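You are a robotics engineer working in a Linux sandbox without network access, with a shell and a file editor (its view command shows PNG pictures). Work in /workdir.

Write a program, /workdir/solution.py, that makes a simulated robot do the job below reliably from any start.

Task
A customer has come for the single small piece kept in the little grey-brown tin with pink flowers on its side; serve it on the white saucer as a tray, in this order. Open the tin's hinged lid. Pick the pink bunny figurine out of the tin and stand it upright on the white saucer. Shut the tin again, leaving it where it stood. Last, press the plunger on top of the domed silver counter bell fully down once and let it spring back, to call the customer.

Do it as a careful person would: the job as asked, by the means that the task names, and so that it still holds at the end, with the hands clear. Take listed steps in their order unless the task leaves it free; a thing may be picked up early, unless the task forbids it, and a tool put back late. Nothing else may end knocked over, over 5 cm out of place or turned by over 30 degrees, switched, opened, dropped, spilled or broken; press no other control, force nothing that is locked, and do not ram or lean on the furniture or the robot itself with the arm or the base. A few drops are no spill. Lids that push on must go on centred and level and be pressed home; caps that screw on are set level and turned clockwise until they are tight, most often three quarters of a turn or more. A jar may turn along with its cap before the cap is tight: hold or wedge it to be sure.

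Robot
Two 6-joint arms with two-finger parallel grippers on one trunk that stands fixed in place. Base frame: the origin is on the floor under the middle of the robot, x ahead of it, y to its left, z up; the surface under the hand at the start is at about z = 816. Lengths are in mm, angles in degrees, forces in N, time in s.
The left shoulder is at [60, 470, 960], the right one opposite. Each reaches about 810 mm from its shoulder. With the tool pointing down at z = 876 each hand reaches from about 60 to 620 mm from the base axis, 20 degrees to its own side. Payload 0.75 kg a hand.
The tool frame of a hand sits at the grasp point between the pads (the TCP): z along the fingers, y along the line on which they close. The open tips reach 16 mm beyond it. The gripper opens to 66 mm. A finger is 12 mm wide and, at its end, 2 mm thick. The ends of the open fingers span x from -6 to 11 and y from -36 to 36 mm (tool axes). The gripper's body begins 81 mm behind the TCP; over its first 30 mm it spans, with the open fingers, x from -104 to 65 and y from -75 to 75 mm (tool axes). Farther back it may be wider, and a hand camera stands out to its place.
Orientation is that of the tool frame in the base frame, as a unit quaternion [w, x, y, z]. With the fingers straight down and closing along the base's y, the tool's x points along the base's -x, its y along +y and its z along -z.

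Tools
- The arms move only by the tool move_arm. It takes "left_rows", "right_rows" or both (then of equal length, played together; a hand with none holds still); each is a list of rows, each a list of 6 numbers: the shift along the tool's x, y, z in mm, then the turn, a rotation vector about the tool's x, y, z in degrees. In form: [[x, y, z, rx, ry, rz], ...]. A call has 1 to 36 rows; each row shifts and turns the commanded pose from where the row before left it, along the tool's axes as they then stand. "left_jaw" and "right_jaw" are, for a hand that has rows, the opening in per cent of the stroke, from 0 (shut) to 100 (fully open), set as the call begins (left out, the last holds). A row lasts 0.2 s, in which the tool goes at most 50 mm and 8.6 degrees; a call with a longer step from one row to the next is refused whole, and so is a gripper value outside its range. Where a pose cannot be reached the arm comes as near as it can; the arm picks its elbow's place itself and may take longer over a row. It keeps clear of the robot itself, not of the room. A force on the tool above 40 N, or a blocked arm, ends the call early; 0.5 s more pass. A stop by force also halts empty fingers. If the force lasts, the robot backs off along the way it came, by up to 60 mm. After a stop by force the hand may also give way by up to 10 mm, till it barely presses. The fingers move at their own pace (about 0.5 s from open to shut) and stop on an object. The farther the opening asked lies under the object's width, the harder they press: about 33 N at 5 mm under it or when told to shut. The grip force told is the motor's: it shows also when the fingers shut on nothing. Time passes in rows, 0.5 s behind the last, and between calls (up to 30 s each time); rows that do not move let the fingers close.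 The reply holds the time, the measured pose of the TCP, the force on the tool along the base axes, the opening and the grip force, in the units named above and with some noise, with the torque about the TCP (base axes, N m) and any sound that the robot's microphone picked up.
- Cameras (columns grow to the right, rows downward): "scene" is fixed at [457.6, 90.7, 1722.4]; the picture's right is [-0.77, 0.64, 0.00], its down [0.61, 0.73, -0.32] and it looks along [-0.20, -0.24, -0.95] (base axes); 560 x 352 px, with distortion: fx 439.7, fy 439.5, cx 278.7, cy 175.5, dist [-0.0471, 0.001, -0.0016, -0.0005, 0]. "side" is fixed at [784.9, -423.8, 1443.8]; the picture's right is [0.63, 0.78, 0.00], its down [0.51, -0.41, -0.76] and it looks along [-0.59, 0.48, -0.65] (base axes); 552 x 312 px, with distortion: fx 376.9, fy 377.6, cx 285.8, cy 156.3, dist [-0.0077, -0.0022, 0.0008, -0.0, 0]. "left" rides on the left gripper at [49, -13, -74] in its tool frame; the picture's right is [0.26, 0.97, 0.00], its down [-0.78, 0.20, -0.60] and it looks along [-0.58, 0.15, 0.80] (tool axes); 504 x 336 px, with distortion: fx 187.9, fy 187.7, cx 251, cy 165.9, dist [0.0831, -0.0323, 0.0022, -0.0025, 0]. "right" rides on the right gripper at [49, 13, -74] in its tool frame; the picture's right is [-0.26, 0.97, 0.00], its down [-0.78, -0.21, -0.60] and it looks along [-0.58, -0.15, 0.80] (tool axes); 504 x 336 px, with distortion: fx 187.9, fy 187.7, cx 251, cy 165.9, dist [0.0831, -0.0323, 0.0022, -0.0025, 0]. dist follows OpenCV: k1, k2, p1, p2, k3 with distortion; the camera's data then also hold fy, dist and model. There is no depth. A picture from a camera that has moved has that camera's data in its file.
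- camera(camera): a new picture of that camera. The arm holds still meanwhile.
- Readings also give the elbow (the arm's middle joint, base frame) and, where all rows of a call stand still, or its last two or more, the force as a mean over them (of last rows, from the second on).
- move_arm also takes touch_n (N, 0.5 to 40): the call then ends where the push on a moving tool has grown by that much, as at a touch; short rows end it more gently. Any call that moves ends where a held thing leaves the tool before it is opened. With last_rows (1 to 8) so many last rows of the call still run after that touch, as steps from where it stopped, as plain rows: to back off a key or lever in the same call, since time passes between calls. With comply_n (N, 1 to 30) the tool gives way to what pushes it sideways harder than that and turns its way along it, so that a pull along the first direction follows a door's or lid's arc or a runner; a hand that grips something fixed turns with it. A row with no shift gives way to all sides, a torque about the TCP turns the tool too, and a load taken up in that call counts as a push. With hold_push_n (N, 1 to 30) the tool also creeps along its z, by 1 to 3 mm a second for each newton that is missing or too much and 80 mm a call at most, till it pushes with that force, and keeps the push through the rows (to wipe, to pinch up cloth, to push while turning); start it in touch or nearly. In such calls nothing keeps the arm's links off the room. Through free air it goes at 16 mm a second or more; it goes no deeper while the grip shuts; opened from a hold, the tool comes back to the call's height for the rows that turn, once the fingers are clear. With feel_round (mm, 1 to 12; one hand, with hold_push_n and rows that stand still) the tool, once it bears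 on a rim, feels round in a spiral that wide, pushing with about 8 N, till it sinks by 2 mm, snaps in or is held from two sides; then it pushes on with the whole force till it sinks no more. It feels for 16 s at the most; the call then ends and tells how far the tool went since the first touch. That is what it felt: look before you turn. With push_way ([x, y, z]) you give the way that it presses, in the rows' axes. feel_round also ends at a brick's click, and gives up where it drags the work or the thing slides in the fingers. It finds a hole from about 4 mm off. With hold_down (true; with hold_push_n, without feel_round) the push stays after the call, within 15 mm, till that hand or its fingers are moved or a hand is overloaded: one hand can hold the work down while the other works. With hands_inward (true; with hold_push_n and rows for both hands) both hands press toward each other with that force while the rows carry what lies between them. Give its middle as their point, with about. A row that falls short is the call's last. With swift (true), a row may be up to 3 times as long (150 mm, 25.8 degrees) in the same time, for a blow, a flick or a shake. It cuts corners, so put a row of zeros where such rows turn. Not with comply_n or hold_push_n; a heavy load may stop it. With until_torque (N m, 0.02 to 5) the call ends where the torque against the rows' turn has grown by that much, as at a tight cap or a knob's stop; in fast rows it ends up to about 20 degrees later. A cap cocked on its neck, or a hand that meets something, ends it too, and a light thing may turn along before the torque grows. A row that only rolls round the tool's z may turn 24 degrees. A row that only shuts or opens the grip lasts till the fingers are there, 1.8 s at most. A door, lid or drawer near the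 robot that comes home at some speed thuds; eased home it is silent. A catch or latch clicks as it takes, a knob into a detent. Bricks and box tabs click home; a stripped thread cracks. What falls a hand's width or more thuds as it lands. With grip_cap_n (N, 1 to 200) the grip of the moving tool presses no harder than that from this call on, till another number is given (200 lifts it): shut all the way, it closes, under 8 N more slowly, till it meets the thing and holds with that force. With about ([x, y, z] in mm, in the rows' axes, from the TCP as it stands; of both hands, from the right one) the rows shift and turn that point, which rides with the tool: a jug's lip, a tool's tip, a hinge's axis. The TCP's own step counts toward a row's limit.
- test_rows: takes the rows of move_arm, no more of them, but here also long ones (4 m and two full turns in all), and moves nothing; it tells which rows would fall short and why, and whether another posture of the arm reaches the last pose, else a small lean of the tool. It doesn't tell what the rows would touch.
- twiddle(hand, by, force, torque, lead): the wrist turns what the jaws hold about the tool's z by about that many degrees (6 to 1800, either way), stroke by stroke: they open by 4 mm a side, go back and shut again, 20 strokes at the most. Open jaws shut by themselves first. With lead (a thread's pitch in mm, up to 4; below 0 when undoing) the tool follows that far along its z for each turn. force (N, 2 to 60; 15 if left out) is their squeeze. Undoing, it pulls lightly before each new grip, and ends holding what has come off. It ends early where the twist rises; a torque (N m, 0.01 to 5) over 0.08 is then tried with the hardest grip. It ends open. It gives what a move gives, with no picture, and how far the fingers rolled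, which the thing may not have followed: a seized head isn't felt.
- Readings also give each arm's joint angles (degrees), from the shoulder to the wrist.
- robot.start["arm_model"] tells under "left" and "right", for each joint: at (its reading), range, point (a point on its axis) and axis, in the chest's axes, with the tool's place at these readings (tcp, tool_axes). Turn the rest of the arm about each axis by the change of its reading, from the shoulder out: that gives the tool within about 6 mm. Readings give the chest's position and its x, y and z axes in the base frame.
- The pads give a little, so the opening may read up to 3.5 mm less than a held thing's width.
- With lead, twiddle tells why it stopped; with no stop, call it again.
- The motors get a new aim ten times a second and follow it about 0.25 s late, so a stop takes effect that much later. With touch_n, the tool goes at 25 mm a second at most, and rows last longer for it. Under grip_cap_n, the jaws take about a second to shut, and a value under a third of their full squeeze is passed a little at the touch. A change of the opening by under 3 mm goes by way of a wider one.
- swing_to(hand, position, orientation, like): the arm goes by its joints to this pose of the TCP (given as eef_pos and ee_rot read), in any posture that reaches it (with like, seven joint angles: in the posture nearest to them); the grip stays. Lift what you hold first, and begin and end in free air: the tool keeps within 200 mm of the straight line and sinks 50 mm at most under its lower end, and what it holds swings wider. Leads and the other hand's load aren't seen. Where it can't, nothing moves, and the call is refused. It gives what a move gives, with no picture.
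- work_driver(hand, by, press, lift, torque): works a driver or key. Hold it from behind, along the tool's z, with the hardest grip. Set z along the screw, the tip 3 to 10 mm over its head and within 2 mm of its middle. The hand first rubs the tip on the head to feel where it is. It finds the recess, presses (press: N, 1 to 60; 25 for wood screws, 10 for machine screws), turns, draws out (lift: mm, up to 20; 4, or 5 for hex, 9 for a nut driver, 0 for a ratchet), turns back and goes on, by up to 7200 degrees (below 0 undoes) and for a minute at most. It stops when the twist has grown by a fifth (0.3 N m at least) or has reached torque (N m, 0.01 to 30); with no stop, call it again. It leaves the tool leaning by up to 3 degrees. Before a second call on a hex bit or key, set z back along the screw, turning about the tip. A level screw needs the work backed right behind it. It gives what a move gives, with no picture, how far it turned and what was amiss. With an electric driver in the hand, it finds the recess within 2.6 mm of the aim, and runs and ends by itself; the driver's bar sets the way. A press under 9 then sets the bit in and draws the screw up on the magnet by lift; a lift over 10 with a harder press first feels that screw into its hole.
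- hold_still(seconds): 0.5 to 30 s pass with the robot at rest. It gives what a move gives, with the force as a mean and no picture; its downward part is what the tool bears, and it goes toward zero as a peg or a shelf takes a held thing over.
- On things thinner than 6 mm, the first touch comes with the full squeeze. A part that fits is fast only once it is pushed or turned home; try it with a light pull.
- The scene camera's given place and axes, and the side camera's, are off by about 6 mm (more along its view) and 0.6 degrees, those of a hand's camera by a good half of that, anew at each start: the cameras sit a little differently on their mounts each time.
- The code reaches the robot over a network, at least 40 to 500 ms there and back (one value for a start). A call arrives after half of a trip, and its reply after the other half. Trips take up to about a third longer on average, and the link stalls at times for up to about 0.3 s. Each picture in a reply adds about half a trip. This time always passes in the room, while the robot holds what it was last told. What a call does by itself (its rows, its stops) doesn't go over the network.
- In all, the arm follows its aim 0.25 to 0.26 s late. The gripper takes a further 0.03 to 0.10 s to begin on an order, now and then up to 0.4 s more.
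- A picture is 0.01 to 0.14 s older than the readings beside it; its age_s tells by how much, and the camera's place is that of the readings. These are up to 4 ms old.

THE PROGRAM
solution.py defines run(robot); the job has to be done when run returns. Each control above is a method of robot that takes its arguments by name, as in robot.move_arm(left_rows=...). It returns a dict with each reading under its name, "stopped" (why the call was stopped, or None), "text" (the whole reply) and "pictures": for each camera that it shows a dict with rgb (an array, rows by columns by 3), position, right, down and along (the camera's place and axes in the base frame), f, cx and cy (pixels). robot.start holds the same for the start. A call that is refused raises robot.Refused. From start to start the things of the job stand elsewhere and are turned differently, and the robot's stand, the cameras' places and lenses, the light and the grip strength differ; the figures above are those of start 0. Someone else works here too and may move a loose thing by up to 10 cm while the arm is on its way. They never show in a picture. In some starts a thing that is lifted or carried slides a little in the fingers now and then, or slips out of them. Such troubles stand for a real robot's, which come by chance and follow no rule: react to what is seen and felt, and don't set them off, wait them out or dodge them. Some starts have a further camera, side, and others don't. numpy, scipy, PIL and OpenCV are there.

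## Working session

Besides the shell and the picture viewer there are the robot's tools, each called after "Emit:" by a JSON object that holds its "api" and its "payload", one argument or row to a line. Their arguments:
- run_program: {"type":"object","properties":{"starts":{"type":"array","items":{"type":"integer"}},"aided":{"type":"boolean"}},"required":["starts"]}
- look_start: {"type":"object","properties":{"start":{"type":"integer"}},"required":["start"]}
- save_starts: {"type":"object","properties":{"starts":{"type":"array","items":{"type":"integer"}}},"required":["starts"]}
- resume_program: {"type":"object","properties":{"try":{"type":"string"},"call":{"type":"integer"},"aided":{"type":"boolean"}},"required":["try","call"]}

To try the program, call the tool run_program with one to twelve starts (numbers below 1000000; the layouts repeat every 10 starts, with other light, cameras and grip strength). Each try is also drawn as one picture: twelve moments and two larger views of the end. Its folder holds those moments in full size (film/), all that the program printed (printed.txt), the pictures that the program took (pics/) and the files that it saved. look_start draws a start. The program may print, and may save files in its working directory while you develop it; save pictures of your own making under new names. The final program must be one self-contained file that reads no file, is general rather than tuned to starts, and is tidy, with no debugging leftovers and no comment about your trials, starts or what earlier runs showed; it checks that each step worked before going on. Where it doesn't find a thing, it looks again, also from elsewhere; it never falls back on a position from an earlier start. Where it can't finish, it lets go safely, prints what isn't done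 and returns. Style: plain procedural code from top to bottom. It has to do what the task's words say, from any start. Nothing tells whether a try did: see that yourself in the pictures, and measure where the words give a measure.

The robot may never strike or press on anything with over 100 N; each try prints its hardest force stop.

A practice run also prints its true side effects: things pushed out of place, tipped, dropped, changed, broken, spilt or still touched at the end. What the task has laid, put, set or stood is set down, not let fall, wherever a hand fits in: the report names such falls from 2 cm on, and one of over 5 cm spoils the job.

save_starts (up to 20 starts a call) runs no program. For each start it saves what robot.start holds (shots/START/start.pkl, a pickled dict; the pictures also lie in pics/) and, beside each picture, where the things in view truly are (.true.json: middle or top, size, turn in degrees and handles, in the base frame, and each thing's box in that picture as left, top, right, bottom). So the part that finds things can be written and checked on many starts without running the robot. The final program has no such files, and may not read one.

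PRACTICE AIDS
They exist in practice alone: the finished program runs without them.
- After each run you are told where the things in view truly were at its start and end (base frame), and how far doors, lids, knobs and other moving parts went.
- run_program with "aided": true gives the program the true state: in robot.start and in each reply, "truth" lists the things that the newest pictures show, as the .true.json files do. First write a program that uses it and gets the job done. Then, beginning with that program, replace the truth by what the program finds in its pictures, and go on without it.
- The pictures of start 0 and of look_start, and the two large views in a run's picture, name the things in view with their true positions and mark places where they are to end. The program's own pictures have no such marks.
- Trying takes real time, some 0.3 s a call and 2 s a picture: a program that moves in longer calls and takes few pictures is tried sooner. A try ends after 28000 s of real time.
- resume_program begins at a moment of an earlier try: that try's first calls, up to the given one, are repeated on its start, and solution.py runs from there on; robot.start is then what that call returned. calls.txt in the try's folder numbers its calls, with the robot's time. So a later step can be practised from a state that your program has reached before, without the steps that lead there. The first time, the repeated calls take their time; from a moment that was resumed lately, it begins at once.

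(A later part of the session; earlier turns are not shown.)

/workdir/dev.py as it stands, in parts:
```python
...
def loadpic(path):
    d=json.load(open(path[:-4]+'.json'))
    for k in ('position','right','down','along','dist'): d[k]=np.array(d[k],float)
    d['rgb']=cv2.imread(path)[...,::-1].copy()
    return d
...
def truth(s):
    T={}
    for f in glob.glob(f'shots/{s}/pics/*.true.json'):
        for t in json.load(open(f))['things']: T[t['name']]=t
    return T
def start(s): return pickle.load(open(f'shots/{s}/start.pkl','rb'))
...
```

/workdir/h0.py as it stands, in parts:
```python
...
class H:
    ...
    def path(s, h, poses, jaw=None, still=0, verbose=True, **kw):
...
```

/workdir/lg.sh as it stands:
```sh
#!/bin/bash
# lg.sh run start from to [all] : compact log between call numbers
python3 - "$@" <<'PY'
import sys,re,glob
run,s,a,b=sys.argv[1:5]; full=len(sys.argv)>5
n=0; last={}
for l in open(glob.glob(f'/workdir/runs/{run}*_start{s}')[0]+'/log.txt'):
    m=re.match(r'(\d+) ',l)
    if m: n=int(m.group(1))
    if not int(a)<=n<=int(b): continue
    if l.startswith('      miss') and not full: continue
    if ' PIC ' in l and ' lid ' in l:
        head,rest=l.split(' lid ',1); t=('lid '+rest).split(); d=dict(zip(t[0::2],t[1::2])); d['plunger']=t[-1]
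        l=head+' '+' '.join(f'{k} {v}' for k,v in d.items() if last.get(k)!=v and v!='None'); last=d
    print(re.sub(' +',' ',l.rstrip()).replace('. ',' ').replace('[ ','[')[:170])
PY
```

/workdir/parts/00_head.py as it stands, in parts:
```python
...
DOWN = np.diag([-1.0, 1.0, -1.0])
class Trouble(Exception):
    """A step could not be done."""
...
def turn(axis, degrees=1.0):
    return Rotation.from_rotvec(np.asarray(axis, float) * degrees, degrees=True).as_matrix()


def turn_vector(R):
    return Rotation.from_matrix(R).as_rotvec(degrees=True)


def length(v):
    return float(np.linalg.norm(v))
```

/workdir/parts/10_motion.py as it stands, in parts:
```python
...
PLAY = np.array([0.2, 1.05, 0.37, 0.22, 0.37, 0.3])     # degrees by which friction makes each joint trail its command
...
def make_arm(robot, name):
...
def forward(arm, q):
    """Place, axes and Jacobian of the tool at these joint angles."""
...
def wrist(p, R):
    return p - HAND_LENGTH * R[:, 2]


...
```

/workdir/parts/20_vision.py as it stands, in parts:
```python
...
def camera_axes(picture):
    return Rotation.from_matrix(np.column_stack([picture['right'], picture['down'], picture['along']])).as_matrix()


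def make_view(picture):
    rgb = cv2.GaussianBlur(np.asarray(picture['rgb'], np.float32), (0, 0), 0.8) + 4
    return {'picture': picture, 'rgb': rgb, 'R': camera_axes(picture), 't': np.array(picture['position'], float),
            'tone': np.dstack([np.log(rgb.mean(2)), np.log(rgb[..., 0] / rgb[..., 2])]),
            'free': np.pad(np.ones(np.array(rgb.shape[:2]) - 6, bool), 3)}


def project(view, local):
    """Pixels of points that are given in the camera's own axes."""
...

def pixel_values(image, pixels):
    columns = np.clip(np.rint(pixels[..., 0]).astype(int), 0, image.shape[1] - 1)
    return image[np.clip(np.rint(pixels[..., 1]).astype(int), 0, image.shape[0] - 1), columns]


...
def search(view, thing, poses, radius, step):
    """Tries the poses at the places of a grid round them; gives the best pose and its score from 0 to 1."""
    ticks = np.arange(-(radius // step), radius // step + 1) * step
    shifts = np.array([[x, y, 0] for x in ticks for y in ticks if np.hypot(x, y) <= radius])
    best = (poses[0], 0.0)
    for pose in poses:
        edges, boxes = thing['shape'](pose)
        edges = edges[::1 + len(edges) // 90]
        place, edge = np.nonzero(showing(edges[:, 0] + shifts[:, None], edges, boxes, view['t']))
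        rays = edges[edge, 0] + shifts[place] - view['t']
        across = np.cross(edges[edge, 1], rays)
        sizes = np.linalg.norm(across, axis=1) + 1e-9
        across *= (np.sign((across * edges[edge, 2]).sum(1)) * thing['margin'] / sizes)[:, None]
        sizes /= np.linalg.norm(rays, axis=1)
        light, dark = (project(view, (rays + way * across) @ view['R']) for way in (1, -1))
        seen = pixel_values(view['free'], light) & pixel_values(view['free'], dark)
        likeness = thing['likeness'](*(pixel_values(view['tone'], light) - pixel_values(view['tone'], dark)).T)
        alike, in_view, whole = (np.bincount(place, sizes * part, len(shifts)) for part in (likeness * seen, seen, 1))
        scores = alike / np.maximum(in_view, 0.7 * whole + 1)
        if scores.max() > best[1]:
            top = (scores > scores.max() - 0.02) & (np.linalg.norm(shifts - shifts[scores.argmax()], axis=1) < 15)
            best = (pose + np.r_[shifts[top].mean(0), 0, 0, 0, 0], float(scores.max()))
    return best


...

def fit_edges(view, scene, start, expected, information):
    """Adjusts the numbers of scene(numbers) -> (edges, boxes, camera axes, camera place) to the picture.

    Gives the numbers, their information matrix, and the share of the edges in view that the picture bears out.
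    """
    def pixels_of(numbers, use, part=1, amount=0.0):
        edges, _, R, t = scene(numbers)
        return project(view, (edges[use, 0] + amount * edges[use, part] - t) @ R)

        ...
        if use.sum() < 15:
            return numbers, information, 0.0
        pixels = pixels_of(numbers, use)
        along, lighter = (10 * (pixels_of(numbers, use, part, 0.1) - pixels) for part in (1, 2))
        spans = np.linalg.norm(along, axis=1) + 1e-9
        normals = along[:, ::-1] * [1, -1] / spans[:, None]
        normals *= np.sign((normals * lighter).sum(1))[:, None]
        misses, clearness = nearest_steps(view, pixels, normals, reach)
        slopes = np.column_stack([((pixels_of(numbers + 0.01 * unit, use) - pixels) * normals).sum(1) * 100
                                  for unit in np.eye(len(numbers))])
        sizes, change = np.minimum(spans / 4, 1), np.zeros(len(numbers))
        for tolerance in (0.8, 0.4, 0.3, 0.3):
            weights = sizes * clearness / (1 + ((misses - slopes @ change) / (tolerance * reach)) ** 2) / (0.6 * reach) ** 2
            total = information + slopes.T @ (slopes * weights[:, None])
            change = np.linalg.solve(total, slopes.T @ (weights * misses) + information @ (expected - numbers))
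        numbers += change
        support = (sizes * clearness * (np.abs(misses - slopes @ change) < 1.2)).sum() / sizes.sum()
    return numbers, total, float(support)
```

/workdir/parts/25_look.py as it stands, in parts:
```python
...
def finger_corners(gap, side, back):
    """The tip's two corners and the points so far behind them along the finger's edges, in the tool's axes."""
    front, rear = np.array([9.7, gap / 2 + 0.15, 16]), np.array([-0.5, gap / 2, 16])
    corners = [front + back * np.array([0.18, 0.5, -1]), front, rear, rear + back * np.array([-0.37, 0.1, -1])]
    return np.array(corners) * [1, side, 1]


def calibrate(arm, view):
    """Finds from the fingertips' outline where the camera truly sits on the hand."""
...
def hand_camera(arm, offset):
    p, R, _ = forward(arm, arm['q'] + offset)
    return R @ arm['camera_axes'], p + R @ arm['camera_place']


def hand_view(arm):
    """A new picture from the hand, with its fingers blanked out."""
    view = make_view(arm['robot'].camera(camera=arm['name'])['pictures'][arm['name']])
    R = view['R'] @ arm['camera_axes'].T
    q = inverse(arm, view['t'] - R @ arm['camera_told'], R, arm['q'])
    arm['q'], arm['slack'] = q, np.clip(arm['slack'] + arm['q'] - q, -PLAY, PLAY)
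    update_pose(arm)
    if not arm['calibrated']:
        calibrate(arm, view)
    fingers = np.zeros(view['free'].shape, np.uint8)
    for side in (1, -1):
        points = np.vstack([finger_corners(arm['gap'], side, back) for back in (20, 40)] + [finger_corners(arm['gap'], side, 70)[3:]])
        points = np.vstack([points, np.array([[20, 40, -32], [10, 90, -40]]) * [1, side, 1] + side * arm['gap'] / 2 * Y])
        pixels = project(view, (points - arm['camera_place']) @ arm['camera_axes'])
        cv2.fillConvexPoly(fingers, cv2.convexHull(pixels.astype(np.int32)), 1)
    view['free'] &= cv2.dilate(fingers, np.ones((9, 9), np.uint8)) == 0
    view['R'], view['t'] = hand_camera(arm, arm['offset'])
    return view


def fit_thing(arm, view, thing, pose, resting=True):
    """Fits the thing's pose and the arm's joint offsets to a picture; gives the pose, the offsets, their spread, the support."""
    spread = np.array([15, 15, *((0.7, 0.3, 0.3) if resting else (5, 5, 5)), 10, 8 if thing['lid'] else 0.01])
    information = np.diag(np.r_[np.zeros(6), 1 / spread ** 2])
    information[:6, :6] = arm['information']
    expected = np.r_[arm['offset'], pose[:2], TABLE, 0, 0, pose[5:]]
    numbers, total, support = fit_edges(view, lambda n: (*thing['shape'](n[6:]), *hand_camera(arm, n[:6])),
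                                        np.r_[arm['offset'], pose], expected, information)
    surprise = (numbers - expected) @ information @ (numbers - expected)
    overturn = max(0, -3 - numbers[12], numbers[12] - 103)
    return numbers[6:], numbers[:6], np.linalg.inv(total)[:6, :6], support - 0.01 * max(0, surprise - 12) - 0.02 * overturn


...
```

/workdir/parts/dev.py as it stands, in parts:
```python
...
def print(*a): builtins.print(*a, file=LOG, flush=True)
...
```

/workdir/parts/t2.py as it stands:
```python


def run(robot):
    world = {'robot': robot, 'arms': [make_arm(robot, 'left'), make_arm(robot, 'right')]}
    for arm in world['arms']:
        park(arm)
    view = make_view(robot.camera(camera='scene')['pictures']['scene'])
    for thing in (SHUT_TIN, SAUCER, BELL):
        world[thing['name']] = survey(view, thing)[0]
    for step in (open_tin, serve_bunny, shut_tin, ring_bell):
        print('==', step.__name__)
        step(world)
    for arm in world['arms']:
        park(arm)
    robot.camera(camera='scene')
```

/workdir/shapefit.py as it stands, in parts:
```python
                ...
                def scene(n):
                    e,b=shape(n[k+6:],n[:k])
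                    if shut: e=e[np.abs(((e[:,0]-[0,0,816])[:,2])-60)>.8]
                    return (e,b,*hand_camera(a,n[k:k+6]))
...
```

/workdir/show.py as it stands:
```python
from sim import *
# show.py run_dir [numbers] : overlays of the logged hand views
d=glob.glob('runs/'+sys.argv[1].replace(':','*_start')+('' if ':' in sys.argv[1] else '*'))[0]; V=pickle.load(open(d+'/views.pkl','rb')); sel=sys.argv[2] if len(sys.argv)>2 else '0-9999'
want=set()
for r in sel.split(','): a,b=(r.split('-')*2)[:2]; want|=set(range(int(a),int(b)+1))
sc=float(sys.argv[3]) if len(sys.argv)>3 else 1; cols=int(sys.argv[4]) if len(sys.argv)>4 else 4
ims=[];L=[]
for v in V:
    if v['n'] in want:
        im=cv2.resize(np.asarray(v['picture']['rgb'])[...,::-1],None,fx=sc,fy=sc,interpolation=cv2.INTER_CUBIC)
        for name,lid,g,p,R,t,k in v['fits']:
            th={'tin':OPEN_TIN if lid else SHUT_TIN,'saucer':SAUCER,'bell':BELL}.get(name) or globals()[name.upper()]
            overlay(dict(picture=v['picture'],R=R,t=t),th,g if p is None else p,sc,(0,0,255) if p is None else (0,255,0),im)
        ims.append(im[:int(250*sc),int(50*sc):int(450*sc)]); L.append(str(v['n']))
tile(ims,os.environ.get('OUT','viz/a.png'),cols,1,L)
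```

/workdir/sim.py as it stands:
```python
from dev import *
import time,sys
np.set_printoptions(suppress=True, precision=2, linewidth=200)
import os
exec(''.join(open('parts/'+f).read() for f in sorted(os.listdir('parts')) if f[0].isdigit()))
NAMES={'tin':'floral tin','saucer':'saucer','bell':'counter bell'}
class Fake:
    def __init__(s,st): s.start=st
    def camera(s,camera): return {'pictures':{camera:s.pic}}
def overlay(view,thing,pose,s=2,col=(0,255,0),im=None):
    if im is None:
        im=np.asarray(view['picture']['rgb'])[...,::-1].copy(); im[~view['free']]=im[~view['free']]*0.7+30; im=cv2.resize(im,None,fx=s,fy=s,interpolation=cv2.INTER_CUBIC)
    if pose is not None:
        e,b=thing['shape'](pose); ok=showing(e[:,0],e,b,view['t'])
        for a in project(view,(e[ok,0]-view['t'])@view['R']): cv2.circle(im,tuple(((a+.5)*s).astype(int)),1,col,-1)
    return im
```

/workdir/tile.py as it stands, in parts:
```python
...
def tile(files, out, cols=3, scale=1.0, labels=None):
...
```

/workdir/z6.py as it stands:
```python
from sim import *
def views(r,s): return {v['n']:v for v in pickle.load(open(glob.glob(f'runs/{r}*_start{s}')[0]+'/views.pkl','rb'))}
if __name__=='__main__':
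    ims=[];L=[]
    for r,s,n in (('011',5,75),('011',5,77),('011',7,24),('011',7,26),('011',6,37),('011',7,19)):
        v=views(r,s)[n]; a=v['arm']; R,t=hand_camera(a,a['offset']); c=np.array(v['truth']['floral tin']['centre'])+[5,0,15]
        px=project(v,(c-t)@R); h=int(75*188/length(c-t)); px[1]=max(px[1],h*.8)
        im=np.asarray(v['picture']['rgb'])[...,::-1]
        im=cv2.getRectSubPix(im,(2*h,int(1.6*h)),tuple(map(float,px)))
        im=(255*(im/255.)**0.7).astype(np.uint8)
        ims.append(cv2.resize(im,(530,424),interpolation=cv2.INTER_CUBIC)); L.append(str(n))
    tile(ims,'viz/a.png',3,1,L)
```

View /workdir/viz/a.png

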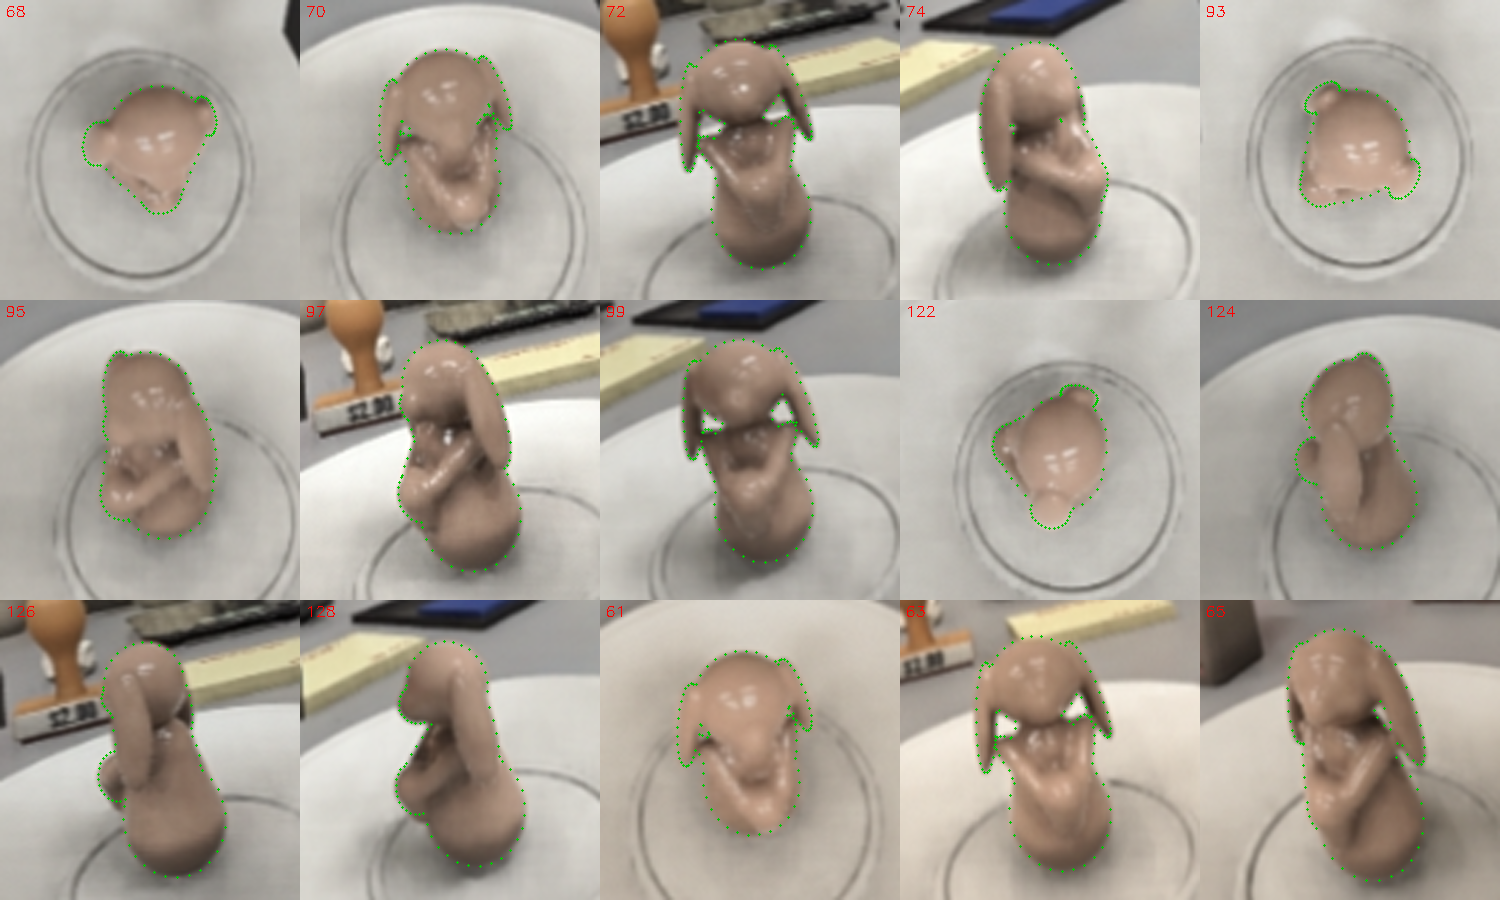

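```bash
cd /workdir && ./lg.sh 011 3 66 106 | cut -c1-120 | grep -v seen; ./lg.sh 011 1 70 90 | grep PIC;  ./lg.sh 011 3 36 66 | grep PIC; python3 show.py 011:3 74-90 1 4
```

```text
66 r t151 4 [363.3 -292.4 871 ] F [1 1 1.] gap 55.1 0.0
67 r t154 11 [363.1 -294.9 918 ] F [0 -0 -11.] gap 55.1 0.0
68 PIC right lid 96.4 tin 415,2,846/-89.0/0 bunny 360,-285,850/-91.0/0 saucer 367,-286,826 bell 380,170,839 plunger -0.0
== shut_tin
69 r t156 7 [361.6 -294.9 964.7] F [1 -0 -9.] gap 55.1 0.0
70 r t160 14 [264.4 -476.2 1056.1] F [1 1 -9.] gap 65.8 0.0
71 l t166 27 [392.3 4.6 957.9] F [-14 26 -7.] gap 65.9 0.0
72 PIC left
73 l t169 9 [471.6 5.7 957.7] F [-10 14 -2.] gap 32.8 0.1
74 PIC left
75 l t173 10 [473.2 11 913.9] F [4 -7 6.] gap 0.0 0.0
76 PIC left
77 l t176 9 [453.7 10.3 911.5] F [16 -26 0.] gap 0.0 0.1
78 PIC left lid 91.8 tin 405,0,846/-87.0/0
79 l t179 9 [448.7 8.8 916.9] F [18 -24 2.] gap 0.0 0.1
80 PIC left lid 89.2
81 l t182 9 [434.5 9 919.8] F [18 -24 1.] gap 0.0 0.1
82 PIC left lid 73.1 tin 403,0,846/-87.0/0
83 l t185 9 [411.6 9.4 905 ] F [14 -22 -0.] gap 0.0 0.0
84 PIC left lid 1.1
85 l t188 9 [412.9 9.7 904.3] F [1 -0 9.] gap 0.0 0.6 ['heard: thud']
86 PIC left lid -0.0 tin 404,-2,846/-87.0/0
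87 l t190 6 [407.6 9.1 919 ] F [-1 4 -8.] gap 0.0 0.1
88 l t192 7 [406.5 9.3 959.1] F [-0 2 -9.] gap 0.0 0.2
89 l t195 11 [350.9 7.1 931.1] F [3 -4 4.] gap 65.8 0.0
90 PIC left tin 403,-1,846/-87.0/0
== ring_bell
91 l t198 6 [348.3 7.5 959.1] F [0 -1 -9.] gap 65.8 0.1
92 l t201 12 [358.7 179.1 974.4] F [10 -13 -1.] gap 65.8 0.0
93 PIC left
94 l t205 11 [381.2 172.3 927 ] F [-11 9 -2.] gap 26.6 0.1
95 PIC left
96 l t207 5 [385.2 171.2 905.6] F [2 -2 7.] gap 1.9 0.1
97 PIC left
98 l t209 5 [382.5 172.2 897.2] F [3 -2 5.] gap 1.9 0.1
99 PIC left
100 l t212 8 [384 169.4 885.9] F [2 -2 16.] gap 1.8 0.1 ['heard: click']
pressed [-1.1 2.3 5.3]
101 PIC left bell 381,169,839 plunger 6.0
102 l t214 7 [381.3 174.4 914.7] F [-1 1 -10.] gap 2.1 0.1
103 PIC left bell 379,170,839 plunger -0.0
104 l t217 7 [381.4 173.5 965.3] F [-1 0 -10.] gap 2.1 0.0
105 l t222 18 [267.8 479.1 1060.2] F [3 -2 -7.] gap 66.2 0.1
106 PIC scene
70 PIC left lid 95.4 tin 460,53,846/-90.0/0 bunny 343,-12,843/-92.0/0 saucer 409,-228,826 bell 430,220,839 plunger -0.0
72 PIC left
74 PIC left
76 PIC left lid 85.8 tin 451,52,846/-89.0/0
78 PIC left lid 84.4
80 PIC left lid 72.2
82 PIC left lid 5.5
84 PIC left lid -0.0
88 PIC left
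37 PIC right lid 95.2 tin 419,2,846/-90.0/0 bunny 419,2,847/-90.0/0 saucer 367,-286,826 bell 380,170,839 plunger -0.0
44 PIC right
47 PIC right lid 95.3 tin 418,2,847/-90.0/1 bunny 418,2,848/-90.0/1
49 PIC right lid 96.3 tin 416,2,846/-90.0/0 bunny 417,1,847/-90.0/0
51 PIC right lid 96.4 tin 416,2,846/-89.0/0 bunny 415,2,864/-91.0/0
53 PIC right tin 415,2,846/-89.0/0 bunny 417,2,915/-90.0/0
55 PIC right bunny 359,-268,918/-90.0/2
57 PIC right bunny 359,-285,870/-91.0/0
65 PIC right bunny 360,-285,849/-91.0/0
```

View /workdir/viz/a.png

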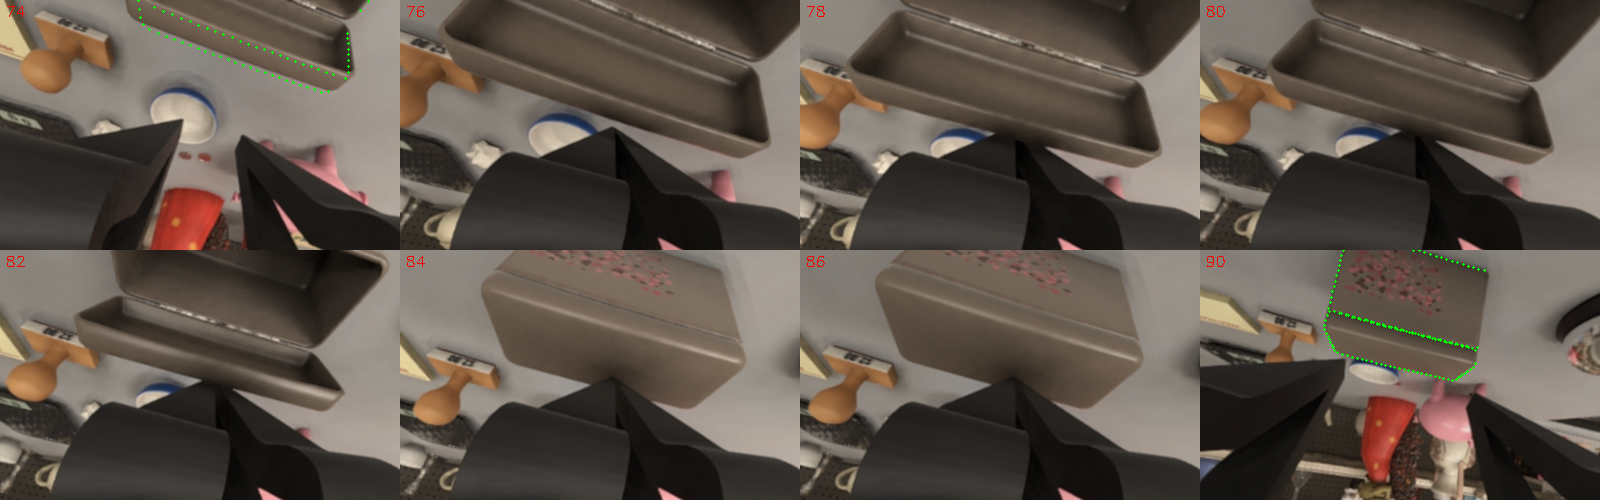

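```bash
cd /workdir && cat > play2.py <<'EOF'
from sim import *
rows=[]
for f in sorted(glob.glob('runs/0[1-9]*/joints.pkl')):
    s=int(f.split('start')[1].split('/')[0]); st=start(s%10); A={n:make_arm(Fake(st),n) for n in ('left','right')}
    for n,name,k,q0,s0,goal,q1,s1,miss in pickle.load(open(f,'rb')):
        if miss is None or k>12 or np.abs(goal-q0).max()>14: continue
        p,R,_=forward(A[name],q1); r=length((wrist(p,R)-A[name]['points'][1])[:2])
        for j in range(6):
            d=goal[j]-q0[j]
            if abs(d)>.3 and abs(s0[j])>=PLAY[j]-1e-6: rows.append((j,np.sign(d)*s0[j]<0,r,np.sign(d)*(q1[j]-goal[j]),s%10,np.sign(d)))
a=np.array(rows)
for j in range(6):
    for rev in (0,1):
        o=[]
        for lo,hi in ((0,400),(400,480),(480,545),(545,600)):
            m=a[(a[:,0]==j)&(a[:,1]==rev)&(a[:,2]>=lo)&(a[:,2]<hi),3]
            o.append('%3d %5.2f±%.2f'%(len(m),np.median(m),1.48*np.median(abs(m-np.median(m)))) if len(m) else ' '*14)
        print(j,'rev' if rev else 'on ',' | '.join(o))
EOF
python3 play2.py; cat > col.py <<'EOF'
from z6 import *
for r,s,n,names in (('012',4,72,0),('012',4,97,0),('011',1,70,0),('011',5,71,0),('011',3,68,0),('011',3,106,0)):
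    pass
import re
for d in sorted(glob.glob('runs/01[012]*')):
    fs=sorted(glob.glob(d+'/pics/*scene.png'))
    print(d,[os.path.basename(f) for f in fs])
EOF
python3 col.py; ls runs/011_start1/film runs/011_start1/pics | head -30
```

```text
0 on                 |   1 -0.08±0.00 |   4  0.14±0.10 |   2 -0.03±0.01
0 rev   2  0.25±0.05 |   9  0.07±0.08 |   7  0.11±0.07 |   2  0.20±0.14
1 on   20 -0.02±0.23 |  11 -0.09±0.33 |  18 -0.03±0.26 |   7  0.24±0.12
1 rev  15  0.31±0.18 |  11 -0.01±0.17 |   7 -0.47±0.41 |  10 -0.25±0.23
2 on   12 -0.03±0.22 |   7  0.21±0.10 |  20 -0.14±0.45 |  12  0.27±0.27
2 rev   7 -0.06±0.18 |  16 -0.25±0.43 |  22  0.05±0.55 |  12  0.36±0.38
3 on   17 -0.02±0.26 |   7  0.04±0.27 |  14  0.13±0.34 |   3  0.19±0.06
3 rev  13  0.27±0.28 |  11  0.18±0.15 |  23  0.27±0.26 |  14  0.13±0.28
4 on   21  0.06±0.25 |  10 -0.20±0.35 |  29  0.07±0.29 |   9  0.11±0.15
4 rev   8  0.47±0.16 |  15  0.39±0.33 |  20  0.41±0.38 |   8  0.43±0.24
5 on   15 -0.02±0.30 |   9  0.25±0.18 |  25  0.05±0.44 |  12  0.15±0.27
5 rev  15  0.30±0.44 |  20  0.26±0.34 |  28  0.35±0.27 |  13  0.41±0.21
runs/010_start0 ['000_scene.png', '004_scene.png', '137_scene.png']
runs/011_start1 ['000_scene.png', '004_scene.png', '133_scene.png']
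runs/011_start3 ['000_scene.png', '004_scene.png', '132_scene.png']
runs/011_start5 ['000_scene.png', '004_scene.png']
runs/011_start6 ['000_scene.png', '004_scene.png']
runs/011_start7 ['000_scene.png', '004_scene.png']
runs/012_start4 ['000_scene.png', '004_scene.png']
runs/011_start1/film:
00_0s.png
01_8s.png
02_36s.png
03_48s.png
04_72s.png
05_84s.png
06_100s.png
07_114s.png
08_136s.png
09_153s.png
10_180s.png
11_189s.png

runs/011_start1/pics:
000_left.json
000_left.png
000_right.json
000_right.png
000_scene.json
000_scene.png
000_side.json
000_side.png
004_scene.json
004_scene.png
007_left.json
007_left.png
010_left.json
010_left.png
012_left.json
```

```bash
cd /workdir && cat > col.py <<'EOF'
from z6 import *
def tone(c): return np.array([np.log(c.mean()),np.log(c[0]/c[1]),np.log(c[1]/c[2])])
ims=[]
for d,f,s,b,tin in (('010_start0','137',0,(325,-227,860),(415,-54,880)),('011_start1','133',1,(343,-12,852),(452,52,880)),('011_start3','132',3,(360,-285,860),(404,-1,880))):
    p=loadpic(f'runs/{d}/pics/{f}_scene.png'); w=make_view(p); T=truth(s)
    ref=None
    for name,P in (('table',np.r_[tin[0]+70,tin[1]-60,816]),('bunny',b),('tin',tin),('stamp',np.array(T['rubber price stamp']['centre'])+[0,0,25]),('piggy',T['piggy bank']['centre'])):
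        px=project(w,(np.array(P,float)-w['t'])@w['R']); u,v=np.clip(px.round().astype(int),5,[554,346])
        pa=w['rgb'][v-5:v+6,u-5:u+6].reshape(-1,3); k=np.argsort(-pa[:,0]/pa[:,2])[:25]; t=tone(pa[k].mean(0)) if name!='table' else tone(pa.mean(0))
        ref=t if ref is None else ref; print(d,name,t if name=='table' else t-ref)
    ims.append(cv2.resize(p['rgb'][...,::-1],None,fx=1,fy=1))
tile(ims,'viz/a.png',3,1)
for r,s,n in (('012',4,70),('012',4,97),('011',1,68),('011',5,71),('011',3,68),('010',0,61)):
    V=views(r,s); v=V[max(k for k in V if k<=n)]; w=make_view(v['picture']); R,t=hand_camera(v['arm'],v['arm']['offset'])
    med=np.median(w['rgb'][:100].reshape(-1,3),0); b=np.array(v['truth']['pink bunny figurine']['centre'],float)
    for dz in (18,-14):
        u,vv=project(w,(b+[0,0,dz]-t)@R).round().astype(int); print(r,s,v['n'],tone(np.median(w['rgb'][vv-6:vv+7,u-6:u+7].reshape(-1,3),0))-tone(med),'bg',tone(med))
EOF
python3 col.py
```

```text
010_start0 table [5.32 0.03 0.04]
010_start0 bunny [-0.37  0.19  0.14]
010_start0 tin [-0.36  0.11  0.11]
010_start0 stamp [-0.4   0.35  0.42]
010_start0 piggy [ 0.1   0.14 -0.04]
011_start1 table [4.86 0.01 0.04]
011_start1 bunny [0.19 0.13 0.09]
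011_start1 tin [-0.33  0.1   0.11]
011_start1 stamp [-0.03  0.29  0.38]
011_start1 piggy [ 0.21  0.39 -0.06]
011_start3 table [4.84 0.01 0.01]
011_start3 bunny [0.15 0.15 0.11]
011_start3 tin [-0.37  0.11  0.12]
011_start3 stamp [-0.18  0.31  0.39]
011_start3 piggy [ 0.21  0.38 -0.06]
012 4 70 [-0.09  0.17  0.13] bg [5.06 0.   0.  ]
012 4 70 [-0.28  0.2   0.13] bg [5.06 0.   0.  ]
012 4 97 [-0.07  0.15  0.1 ] bg [5.11 0.01 0.02]
012 4 97 [-0.41  0.18  0.12] bg [5.11 0.01 0.02]
011 1 67 [0.05 0.16 0.12] bg [5.08 0.01 0.02]
011 1 67 [-0.15  0.18  0.14] bg [5.08 0.01 0.02]
011 5 71 [0.03 0.17 0.1 ] bg [ 5.14 -0.03 -0.03]
011 5 71 [-0.09  0.17  0.11] bg [ 5.14 -0.03 -0.03]
011 3 68 [0.07 0.17 0.11] bg [4.96 0.   0.02]
011 3 68 [-0.08  0.17  0.12] bg [4.96 0.   0.02]
010 0 61 [0.08 0.16 0.1 ] bg [5.06 0.04 0.04]
010 0 61 [-0.16  0.18  0.13] bg [5.06 0.04 0.04]
```

View /workdir/viz/a.png

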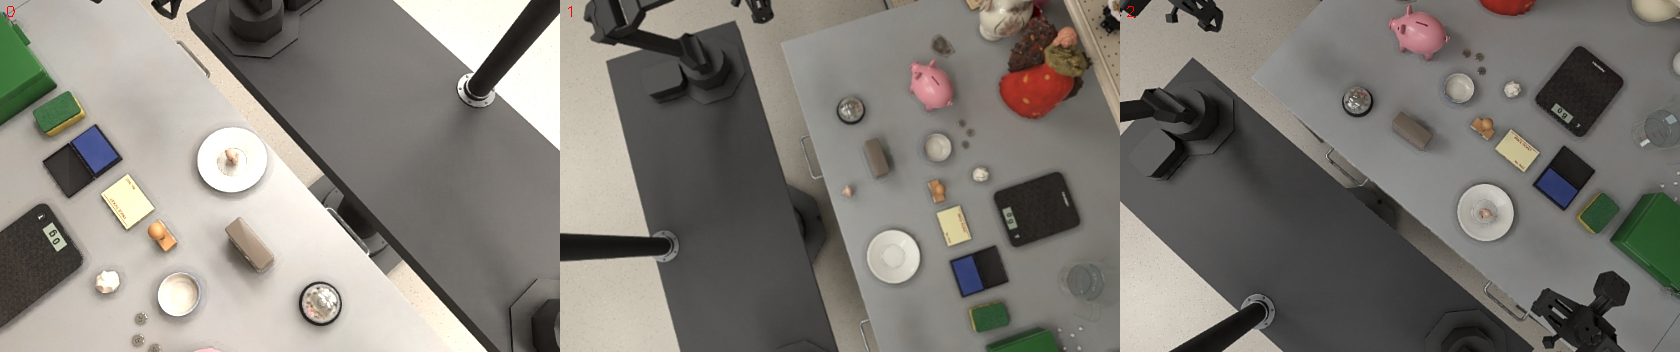

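```bash
cd /workdir && mkdir -p old && cp -r parts old/parts1 && rm parts/30_steps.py parts/t1.py parts/t2.py parts/t3.py parts/t_motion.py && cat > parts/05_shapes.py <<'EOF'


# ---------------------------------------------------------------- the shapes of the things
# A pose is [x, y, z of the foot's middle, tilt about x, tilt about y, turn, the lid's angle].
# The x axis of the tin and of the bunny points to the back.
# An edge is a row of five vectors: a point, the step to the next one, the way to its lighter side,
# and the normals of the two faces that meet in it.

TABLE = 816.0
TIN_HALF = np.array([19.6, 52.1])
TIN_FLOOR, TIN_RIM, TIN_TOP, TIN_WALL = 4.0, 60.0, 71.2, 1.6
HINGE = np.array([20.4, 0.0, 59.1])
SAUCER_RADII, SAUCER_HEIGHTS = (30.0, 75.2, 76.0), (6.0, 19.0, 0.0)
PLUNGER_TOP, PLUNGER_TRAVEL = 60.0, 6.0
BUNNY_PARTS = np.array([    # ellipsoids: middle, radii, tilt about x and y
    [0.0, 0.0, 9.9, 12.9, 12.8, 13.3, 0.0, 0.0],            # belly
    [0.0, 0.0, 23.7, 8.8, 9.8, 11.4, 0.0, 0.0],             # chest
    [-0.9, 0.0, 44.4, 10.0, 11.6, 10.5, 0.0, 0.0],          # head
    [-8.8, 0.0, 41.6, 4.9, 4.6, 4.8, 0.0, 0.0],             # snout
    [-14.0, 0.0, 20.9, 4.8, 5.4, 6.3, 0.0, 0.0],            # paws
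    [0.2, 13.6, 37.8, 4.7, 2.5, 13.7, 11.6, 0.0],           # ears
    [0.2, -13.6, 37.8, 4.7, 2.5, 13.7, -11.6, 0.0],
    [-8.2, 6.2, 26.2, 3.1, 3.4, 11.8, -33.3, 54.5],         # arms
    [-8.2, -6.2, 26.2, 3.1, 3.4, 11.8, 33.3, 54.5]])
BUNNY_MIDDLE, BUNNY_HEAD = np.array([0.0, 0.0, 27.0]), np.array([0.0, 0.0, 42.0])


def frame(pose):
    return pose[:3], turn([pose[3], pose[4], 0]) @ turn(Z, pose[5])


def pose_of(origin, R):
    tilt = turn_vector(righting(R).T)
    return np.r_[origin, tilt[:2], turn_vector(righting(R) @ R)[2], 0]


def righting(R):
    """The least turn that makes the z axis of R point up."""
    axis = np.cross(R[:, 2], Z)
    return turn(axis / (length(axis) + 1e-12), np.degrees(np.arctan2(length(axis), R[2, 2])))


def point_of(pose, point):
    origin, R = frame(pose)
    return origin + R @ point


def seen_from(pose, points):
    origin, R = frame(pose)
    return (points - origin) @ R


def placed(edges, origin, R):
    edges = edges @ R.T
    edges[:, 0] += origin
    return edges


def stretch(a, b, lighter, faces=(Z, -Z), spacing=4.0):
    """Edges along a straight line; with opposite faces they show from every side."""
    count = max(1, round(length(b - a) / spacing))
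    step = (b - a) / count
    return [[a + step * (i + 0.5), step, lighter, *faces] for i in range(count)]


def sides(half, chamfer):
    """Start, end and outward normal of each side of a rectangle with cut corners."""
    (a, b), c = half, chamfer
    corners = np.array([[a, c - b, 0], [a, b - c, 0], [a - c, b, 0], [c - a, b, 0]])
    corners = np.vstack([corners, -corners])
    return [(p, q, np.cross(q - p, Z) / length(q - p)) for p, q in zip(corners, np.roll(corners, -1, 0))]


def case(low, high, hinged=None):
    """The outer edges of a piece of the tin, but for the one at the back at the height `hinged`."""
    edges, walls = [], sides(TIN_HALF, 3.2)
    for (a, b, out), (_, _, before) in zip(walls, walls[-1:] + walls):
        edges += stretch(a + low * Z, a + high * Z, out + before, (out, before))
        for height, face in ((low, -Z), (high, Z)):
            if height != hinged or out[0] < 0.5:
                edges += stretch(a + height * Z, b + height * Z, out + face, (out, face))
    return edges


def lip(inset, height, lighter):
    """The edge at which the tin's front borders on its dark inside."""
    middle = np.array([inset - TIN_HALF[0], 0, height])
    return stretch(middle - 46 * Y, middle + 46 * Y, lighter)


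def ring(radius, height, lighter, slope=None):
    """A level circle, lighter outside (1) or inside (-1); with a slope it is the foot of a wall that may hide it."""
    edges = []
    for angle in np.linspace(0, 360, round(radius * 1.5), endpoint=False):
        out = turn(Z, angle) @ X
        faces = (Z, -Z) if slope is None else (out + slope * Z, -Z)
        edges.append([radius * out + height * Z, 4.2 * np.cross(Z, out), lighter * out, *faces])
    return edges


SHUT_EDGES = np.array(case(0.9, TIN_TOP))
BODY_EDGES = np.array(case(0.9, TIN_RIM, TIN_RIM) + lip(TIN_WALL, TIN_RIM, -X - 0.5 * Z))
LID_EDGES = np.array(case(TIN_RIM + 0.7, TIN_TOP, TIN_RIM + 0.7) + lip(0.4, TIN_RIM + 0.7, Z))
SAUCER_EDGES = np.array(ring(SAUCER_RADII[1], SAUCER_HEIGHTS[1], -1))
BELL_EDGES = np.array(ring(43.7, 0.0, 1, 0.25) + ring(37.5, 15.8, -1, 0.25))
BUNNY_AXES = np.array([turn([part[6], part[7], 0]) * part[3:6] for part in BUNNY_PARTS])


def open_tin_shape(pose, eye):
    """Edges, and the boxes (origin, axes, foot, top) that may hide them."""
    origin, R = frame(pose)
    swung = R @ turn(Y, pose[6])
    lid = origin + R @ HINGE - swung @ HINGE, swung
    return (np.vstack([placed(BODY_EDGES, origin, R), placed(LID_EDGES, *lid)]),
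            [(origin, R, 0, TIN_RIM), (*lid, TIN_RIM + 1, TIN_TOP)])


def bunny_shape(pose, eye, lighter=1):
    """The outlines of the bunny's parts as seen from the eye; they do not show where they overlap another part."""
    origin, R = frame(pose)
    eye, shrink = (eye - origin) @ R, np.linalg.inv(BUNNY_AXES)
    eyes = np.einsum('kij,kj->ki', shrink, eye - BUNNY_PARTS[:, :3])[:, None]
    distances = np.linalg.norm(eyes, axis=2, keepdims=True)
    first = unit(np.cross(eyes, [0.3, 0.9, 0.1]))
    angles = np.linspace(0, 2 * np.pi, 28, endpoint=False)[:, None]
    outward = np.cos(angles) * first + np.sin(angles) * np.cross(unit(eyes), first)
    rim = eyes / distances ** 2 + outward * np.sqrt(1 - 1 / distances ** 2)
    points = (BUNNY_PARTS[:, None, :3] + rim @ BUNNY_AXES.transpose(0, 2, 1)).reshape(-1, 3)
    steps = (np.cross(unit(eyes), outward) @ BUNNY_AXES.transpose(0, 2, 1)).reshape(-1, 3) * angles[1]
    rays = unit((points - eye) @ shrink.transpose(0, 2, 1))
    covered = (np.linalg.norm(np.cross(rays, eyes), axis=2) < 0.999).any(0)
    facing = unit(eye - points)
    edges = np.stack([points, steps, lighter * unit(rim @ shrink).reshape(-1, 3), facing,
                      np.where(covered[:, None], facing, -facing)], 1)
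    return placed(edges, origin, R), []


def rigid(edges):
    return lambda pose, eye: (placed(edges, *frame(pose)), [])


# `likeness` rates the step in log brightness and log warmth from an edge's darker side to its lighter one.
SHUT_TIN = {'name': 'tin', 'shape': rigid(SHUT_EDGES), 'turns': True, 'lid': False, 'margin': 6.0,
            'likeness': lambda light, warm: ramp(light, 0.0, 0.15) * ramp(-warm, 0.03, 0.12) * ramp(-warm, 0.7, 0.45)}
OPEN_TIN = dict(SHUT_TIN, shape=open_tin_shape, lid=True)
SAUCER = {'name': 'saucer', 'shape': rigid(SAUCER_EDGES), 'turns': False, 'lid': False, 'margin': 8.0,
          'likeness': lambda light, warm: ramp(light, 0.03, 0.14) * ramp(np.abs(warm), 0.25, 0.12)}
BELL = {'name': 'bell', 'shape': rigid(BELL_EDGES), 'turns': False, 'lid': False, 'margin': 3.5,
        'likeness': lambda light, warm: ramp(light, 0.15, 0.6) * ramp(np.abs(warm), 0.5, 0.25)}
BUNNY = {'shape': bunny_shape, 'margin': 2.0, 'likeness': lambda light, warm: ramp(-warm, 0.08, 0.22)}
BUNNY_IN_TIN = {'shape': lambda pose, eye: bunny_shape(pose, eye, -1), 'margin': 2.0,
                'likeness': lambda light, warm: ramp(light, 0.1, 0.4)}
EOF
cat >> parts/00_head.py <<'EOF'


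def unit(vectors):
    return vectors / np.linalg.norm(vectors, axis=-1, keepdims=True)


def ramp(value, zero, one):
    return np.clip((value - zero) / (one - zero), 0, 1)


def pitched(degrees):
    """The fingers closing along y and pointing so far from straight down toward x."""
    return turn(Y, -degrees) @ DOWN
EOF
cat > parts/10_motion.py <<'EOF'


# ---------------------------------------------------------------- moving the arms

JOINTS = [0, 1, 3, 4, 5, 6]                                 # the readings that belong to joints which turn
HAND_LENGTH, ARM_LENGTH = 200.0, 590.0                      # from the wrist to the grasp point, and to the shoulder
PLAY = np.array([0.15, 0.35, 0.35, 0.13, 0.18, 0.15])       # degrees by which friction makes a joint trail its command
PLAY_BY_REACH = np.array([0, 0.0015, 0, 0, 0, 0])           # and by how much more for each mm that the arm reaches out
OFFSET_SPREAD = np.array([2.0, 1.5, 2.0, 4.0, 3.0, 3.5])    # degrees by which a joint may lie from its reading
TIP_FRONT = np.array([10.0, 0.0, 16.0])                     # points midway between the fingers, in the tool's axes
TIP_MIDDLE = np.array([3.0, 0.0, 16.0])
FINGER_BACK = np.array([-4.5, 0.0, 9.0])
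WRIST = np.array([0.0, 0.0, -HAND_LENGTH])
STROKE = 66.0


def make_arm(robot, name):
    model = robot.start['arm_model'][name]
    chest, origin = np.array(robot.start['chest axes']).T, np.array(robot.start['chest position'])
    arm = {'robot': robot, 'name': name, 'side': 1 if name == 'left' else -1,
           'at': np.array(model['at'])[JOINTS], 'range': np.array(model['range'])[JOINTS],
           'points': np.array(model['point'])[JOINTS] @ chest.T + origin,
           'axes': unit(np.array(model['axis'])[JOINTS] @ chest.T),
           'tcp': chest @ model['tcp'] + origin,
           'tool': Rotation.from_matrix(chest @ np.array(model['tool_axes']).T).as_matrix(),
           'slack': np.zeros(6), 'offset': np.zeros(6), 'calibrated': False, 'load': None}
    take_readings(arm, robot.start)
    picture = robot.start['pictures'][name]
    arm['camera_axes'] = arm['R'].T @ camera_axes(picture)
    arm['camera_told'] = arm['camera_place'] = arm['R'].T @ (picture['position'] - arm['p'])
    sway = forward(arm, arm['q'])[2][:3] / 8
    arm['information'] = np.diag(1 / OFFSET_SPREAD ** 2) + sway.T @ sway
    return arm


def forward(arm, q):
    """Place, axes and Jacobian of the tool at these joint angles."""
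    R, t, points, axes = np.eye(3), np.zeros(3), [], []
    turns = Rotation.from_rotvec(arm['axes'] * (q - arm['at'])[:, None], degrees=True).as_matrix()
    for point, axis, Q in zip(arm['points'], arm['axes'], turns):
        points.append(R @ point + t)
        axes.append(R @ axis)
        t, R = t + R @ (point - Q @ point), R @ Q
    p = R @ arm['tcp'] + t
    return p, R @ arm['tool'], np.vstack([np.radians(np.cross(axes, p - np.array(points))).T, np.transpose(axes)])


def inverse(arm, p, R, q):
    """The joint angles near q that give this pose."""
    for _ in range(40):
        p1, R1, jacobian = forward(arm, q)
        miss = np.r_[p - p1, turn_vector(R @ R1.T)]
        if length(miss) < 0.01:
            return q
        step = np.linalg.lstsq(jacobian, miss, rcond=None)[0]
        q = q + step * min(1.0, 15 / np.abs(step).max())
    raise Trouble(f"the {arm['name']} arm does not reach {np.round(p)}")


def posture(arm, p, R):
    """The joint angles for this pose with the elbow up and the wrist bent down, as at the start."""
    q, first = arm['at'], arm['tcp'] + arm['tool'] @ WRIST
    for share in (0.25, 0.5, 0.75, 1):
        turned = turn(turn_vector(righting(-R).T), share) @ DOWN if share < 1 else R
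        q = inverse(arm, first + share * (p + R @ WRIST - first) - turned @ WRIST, turned, q)
    return (q + 180) % 360 - 180


def within_limits(arm, q, spare):
    """Whether the joints are clear of their ends, and the wrist is bent enough to turn every way."""
    return bool(np.all((q > arm['range'][:, 0] + spare) & (q < arm['range'][:, 1] - spare))) and q[4] > 5 + 3 * spare


def reaches(arm, p, R):
    if length(p + R @ WRIST - arm['points'][1]) > ARM_LENGTH:
        return False
    try:
        return within_limits(arm, posture(arm, p, R) - arm['offset'], 5)
    except Trouble:
        return False


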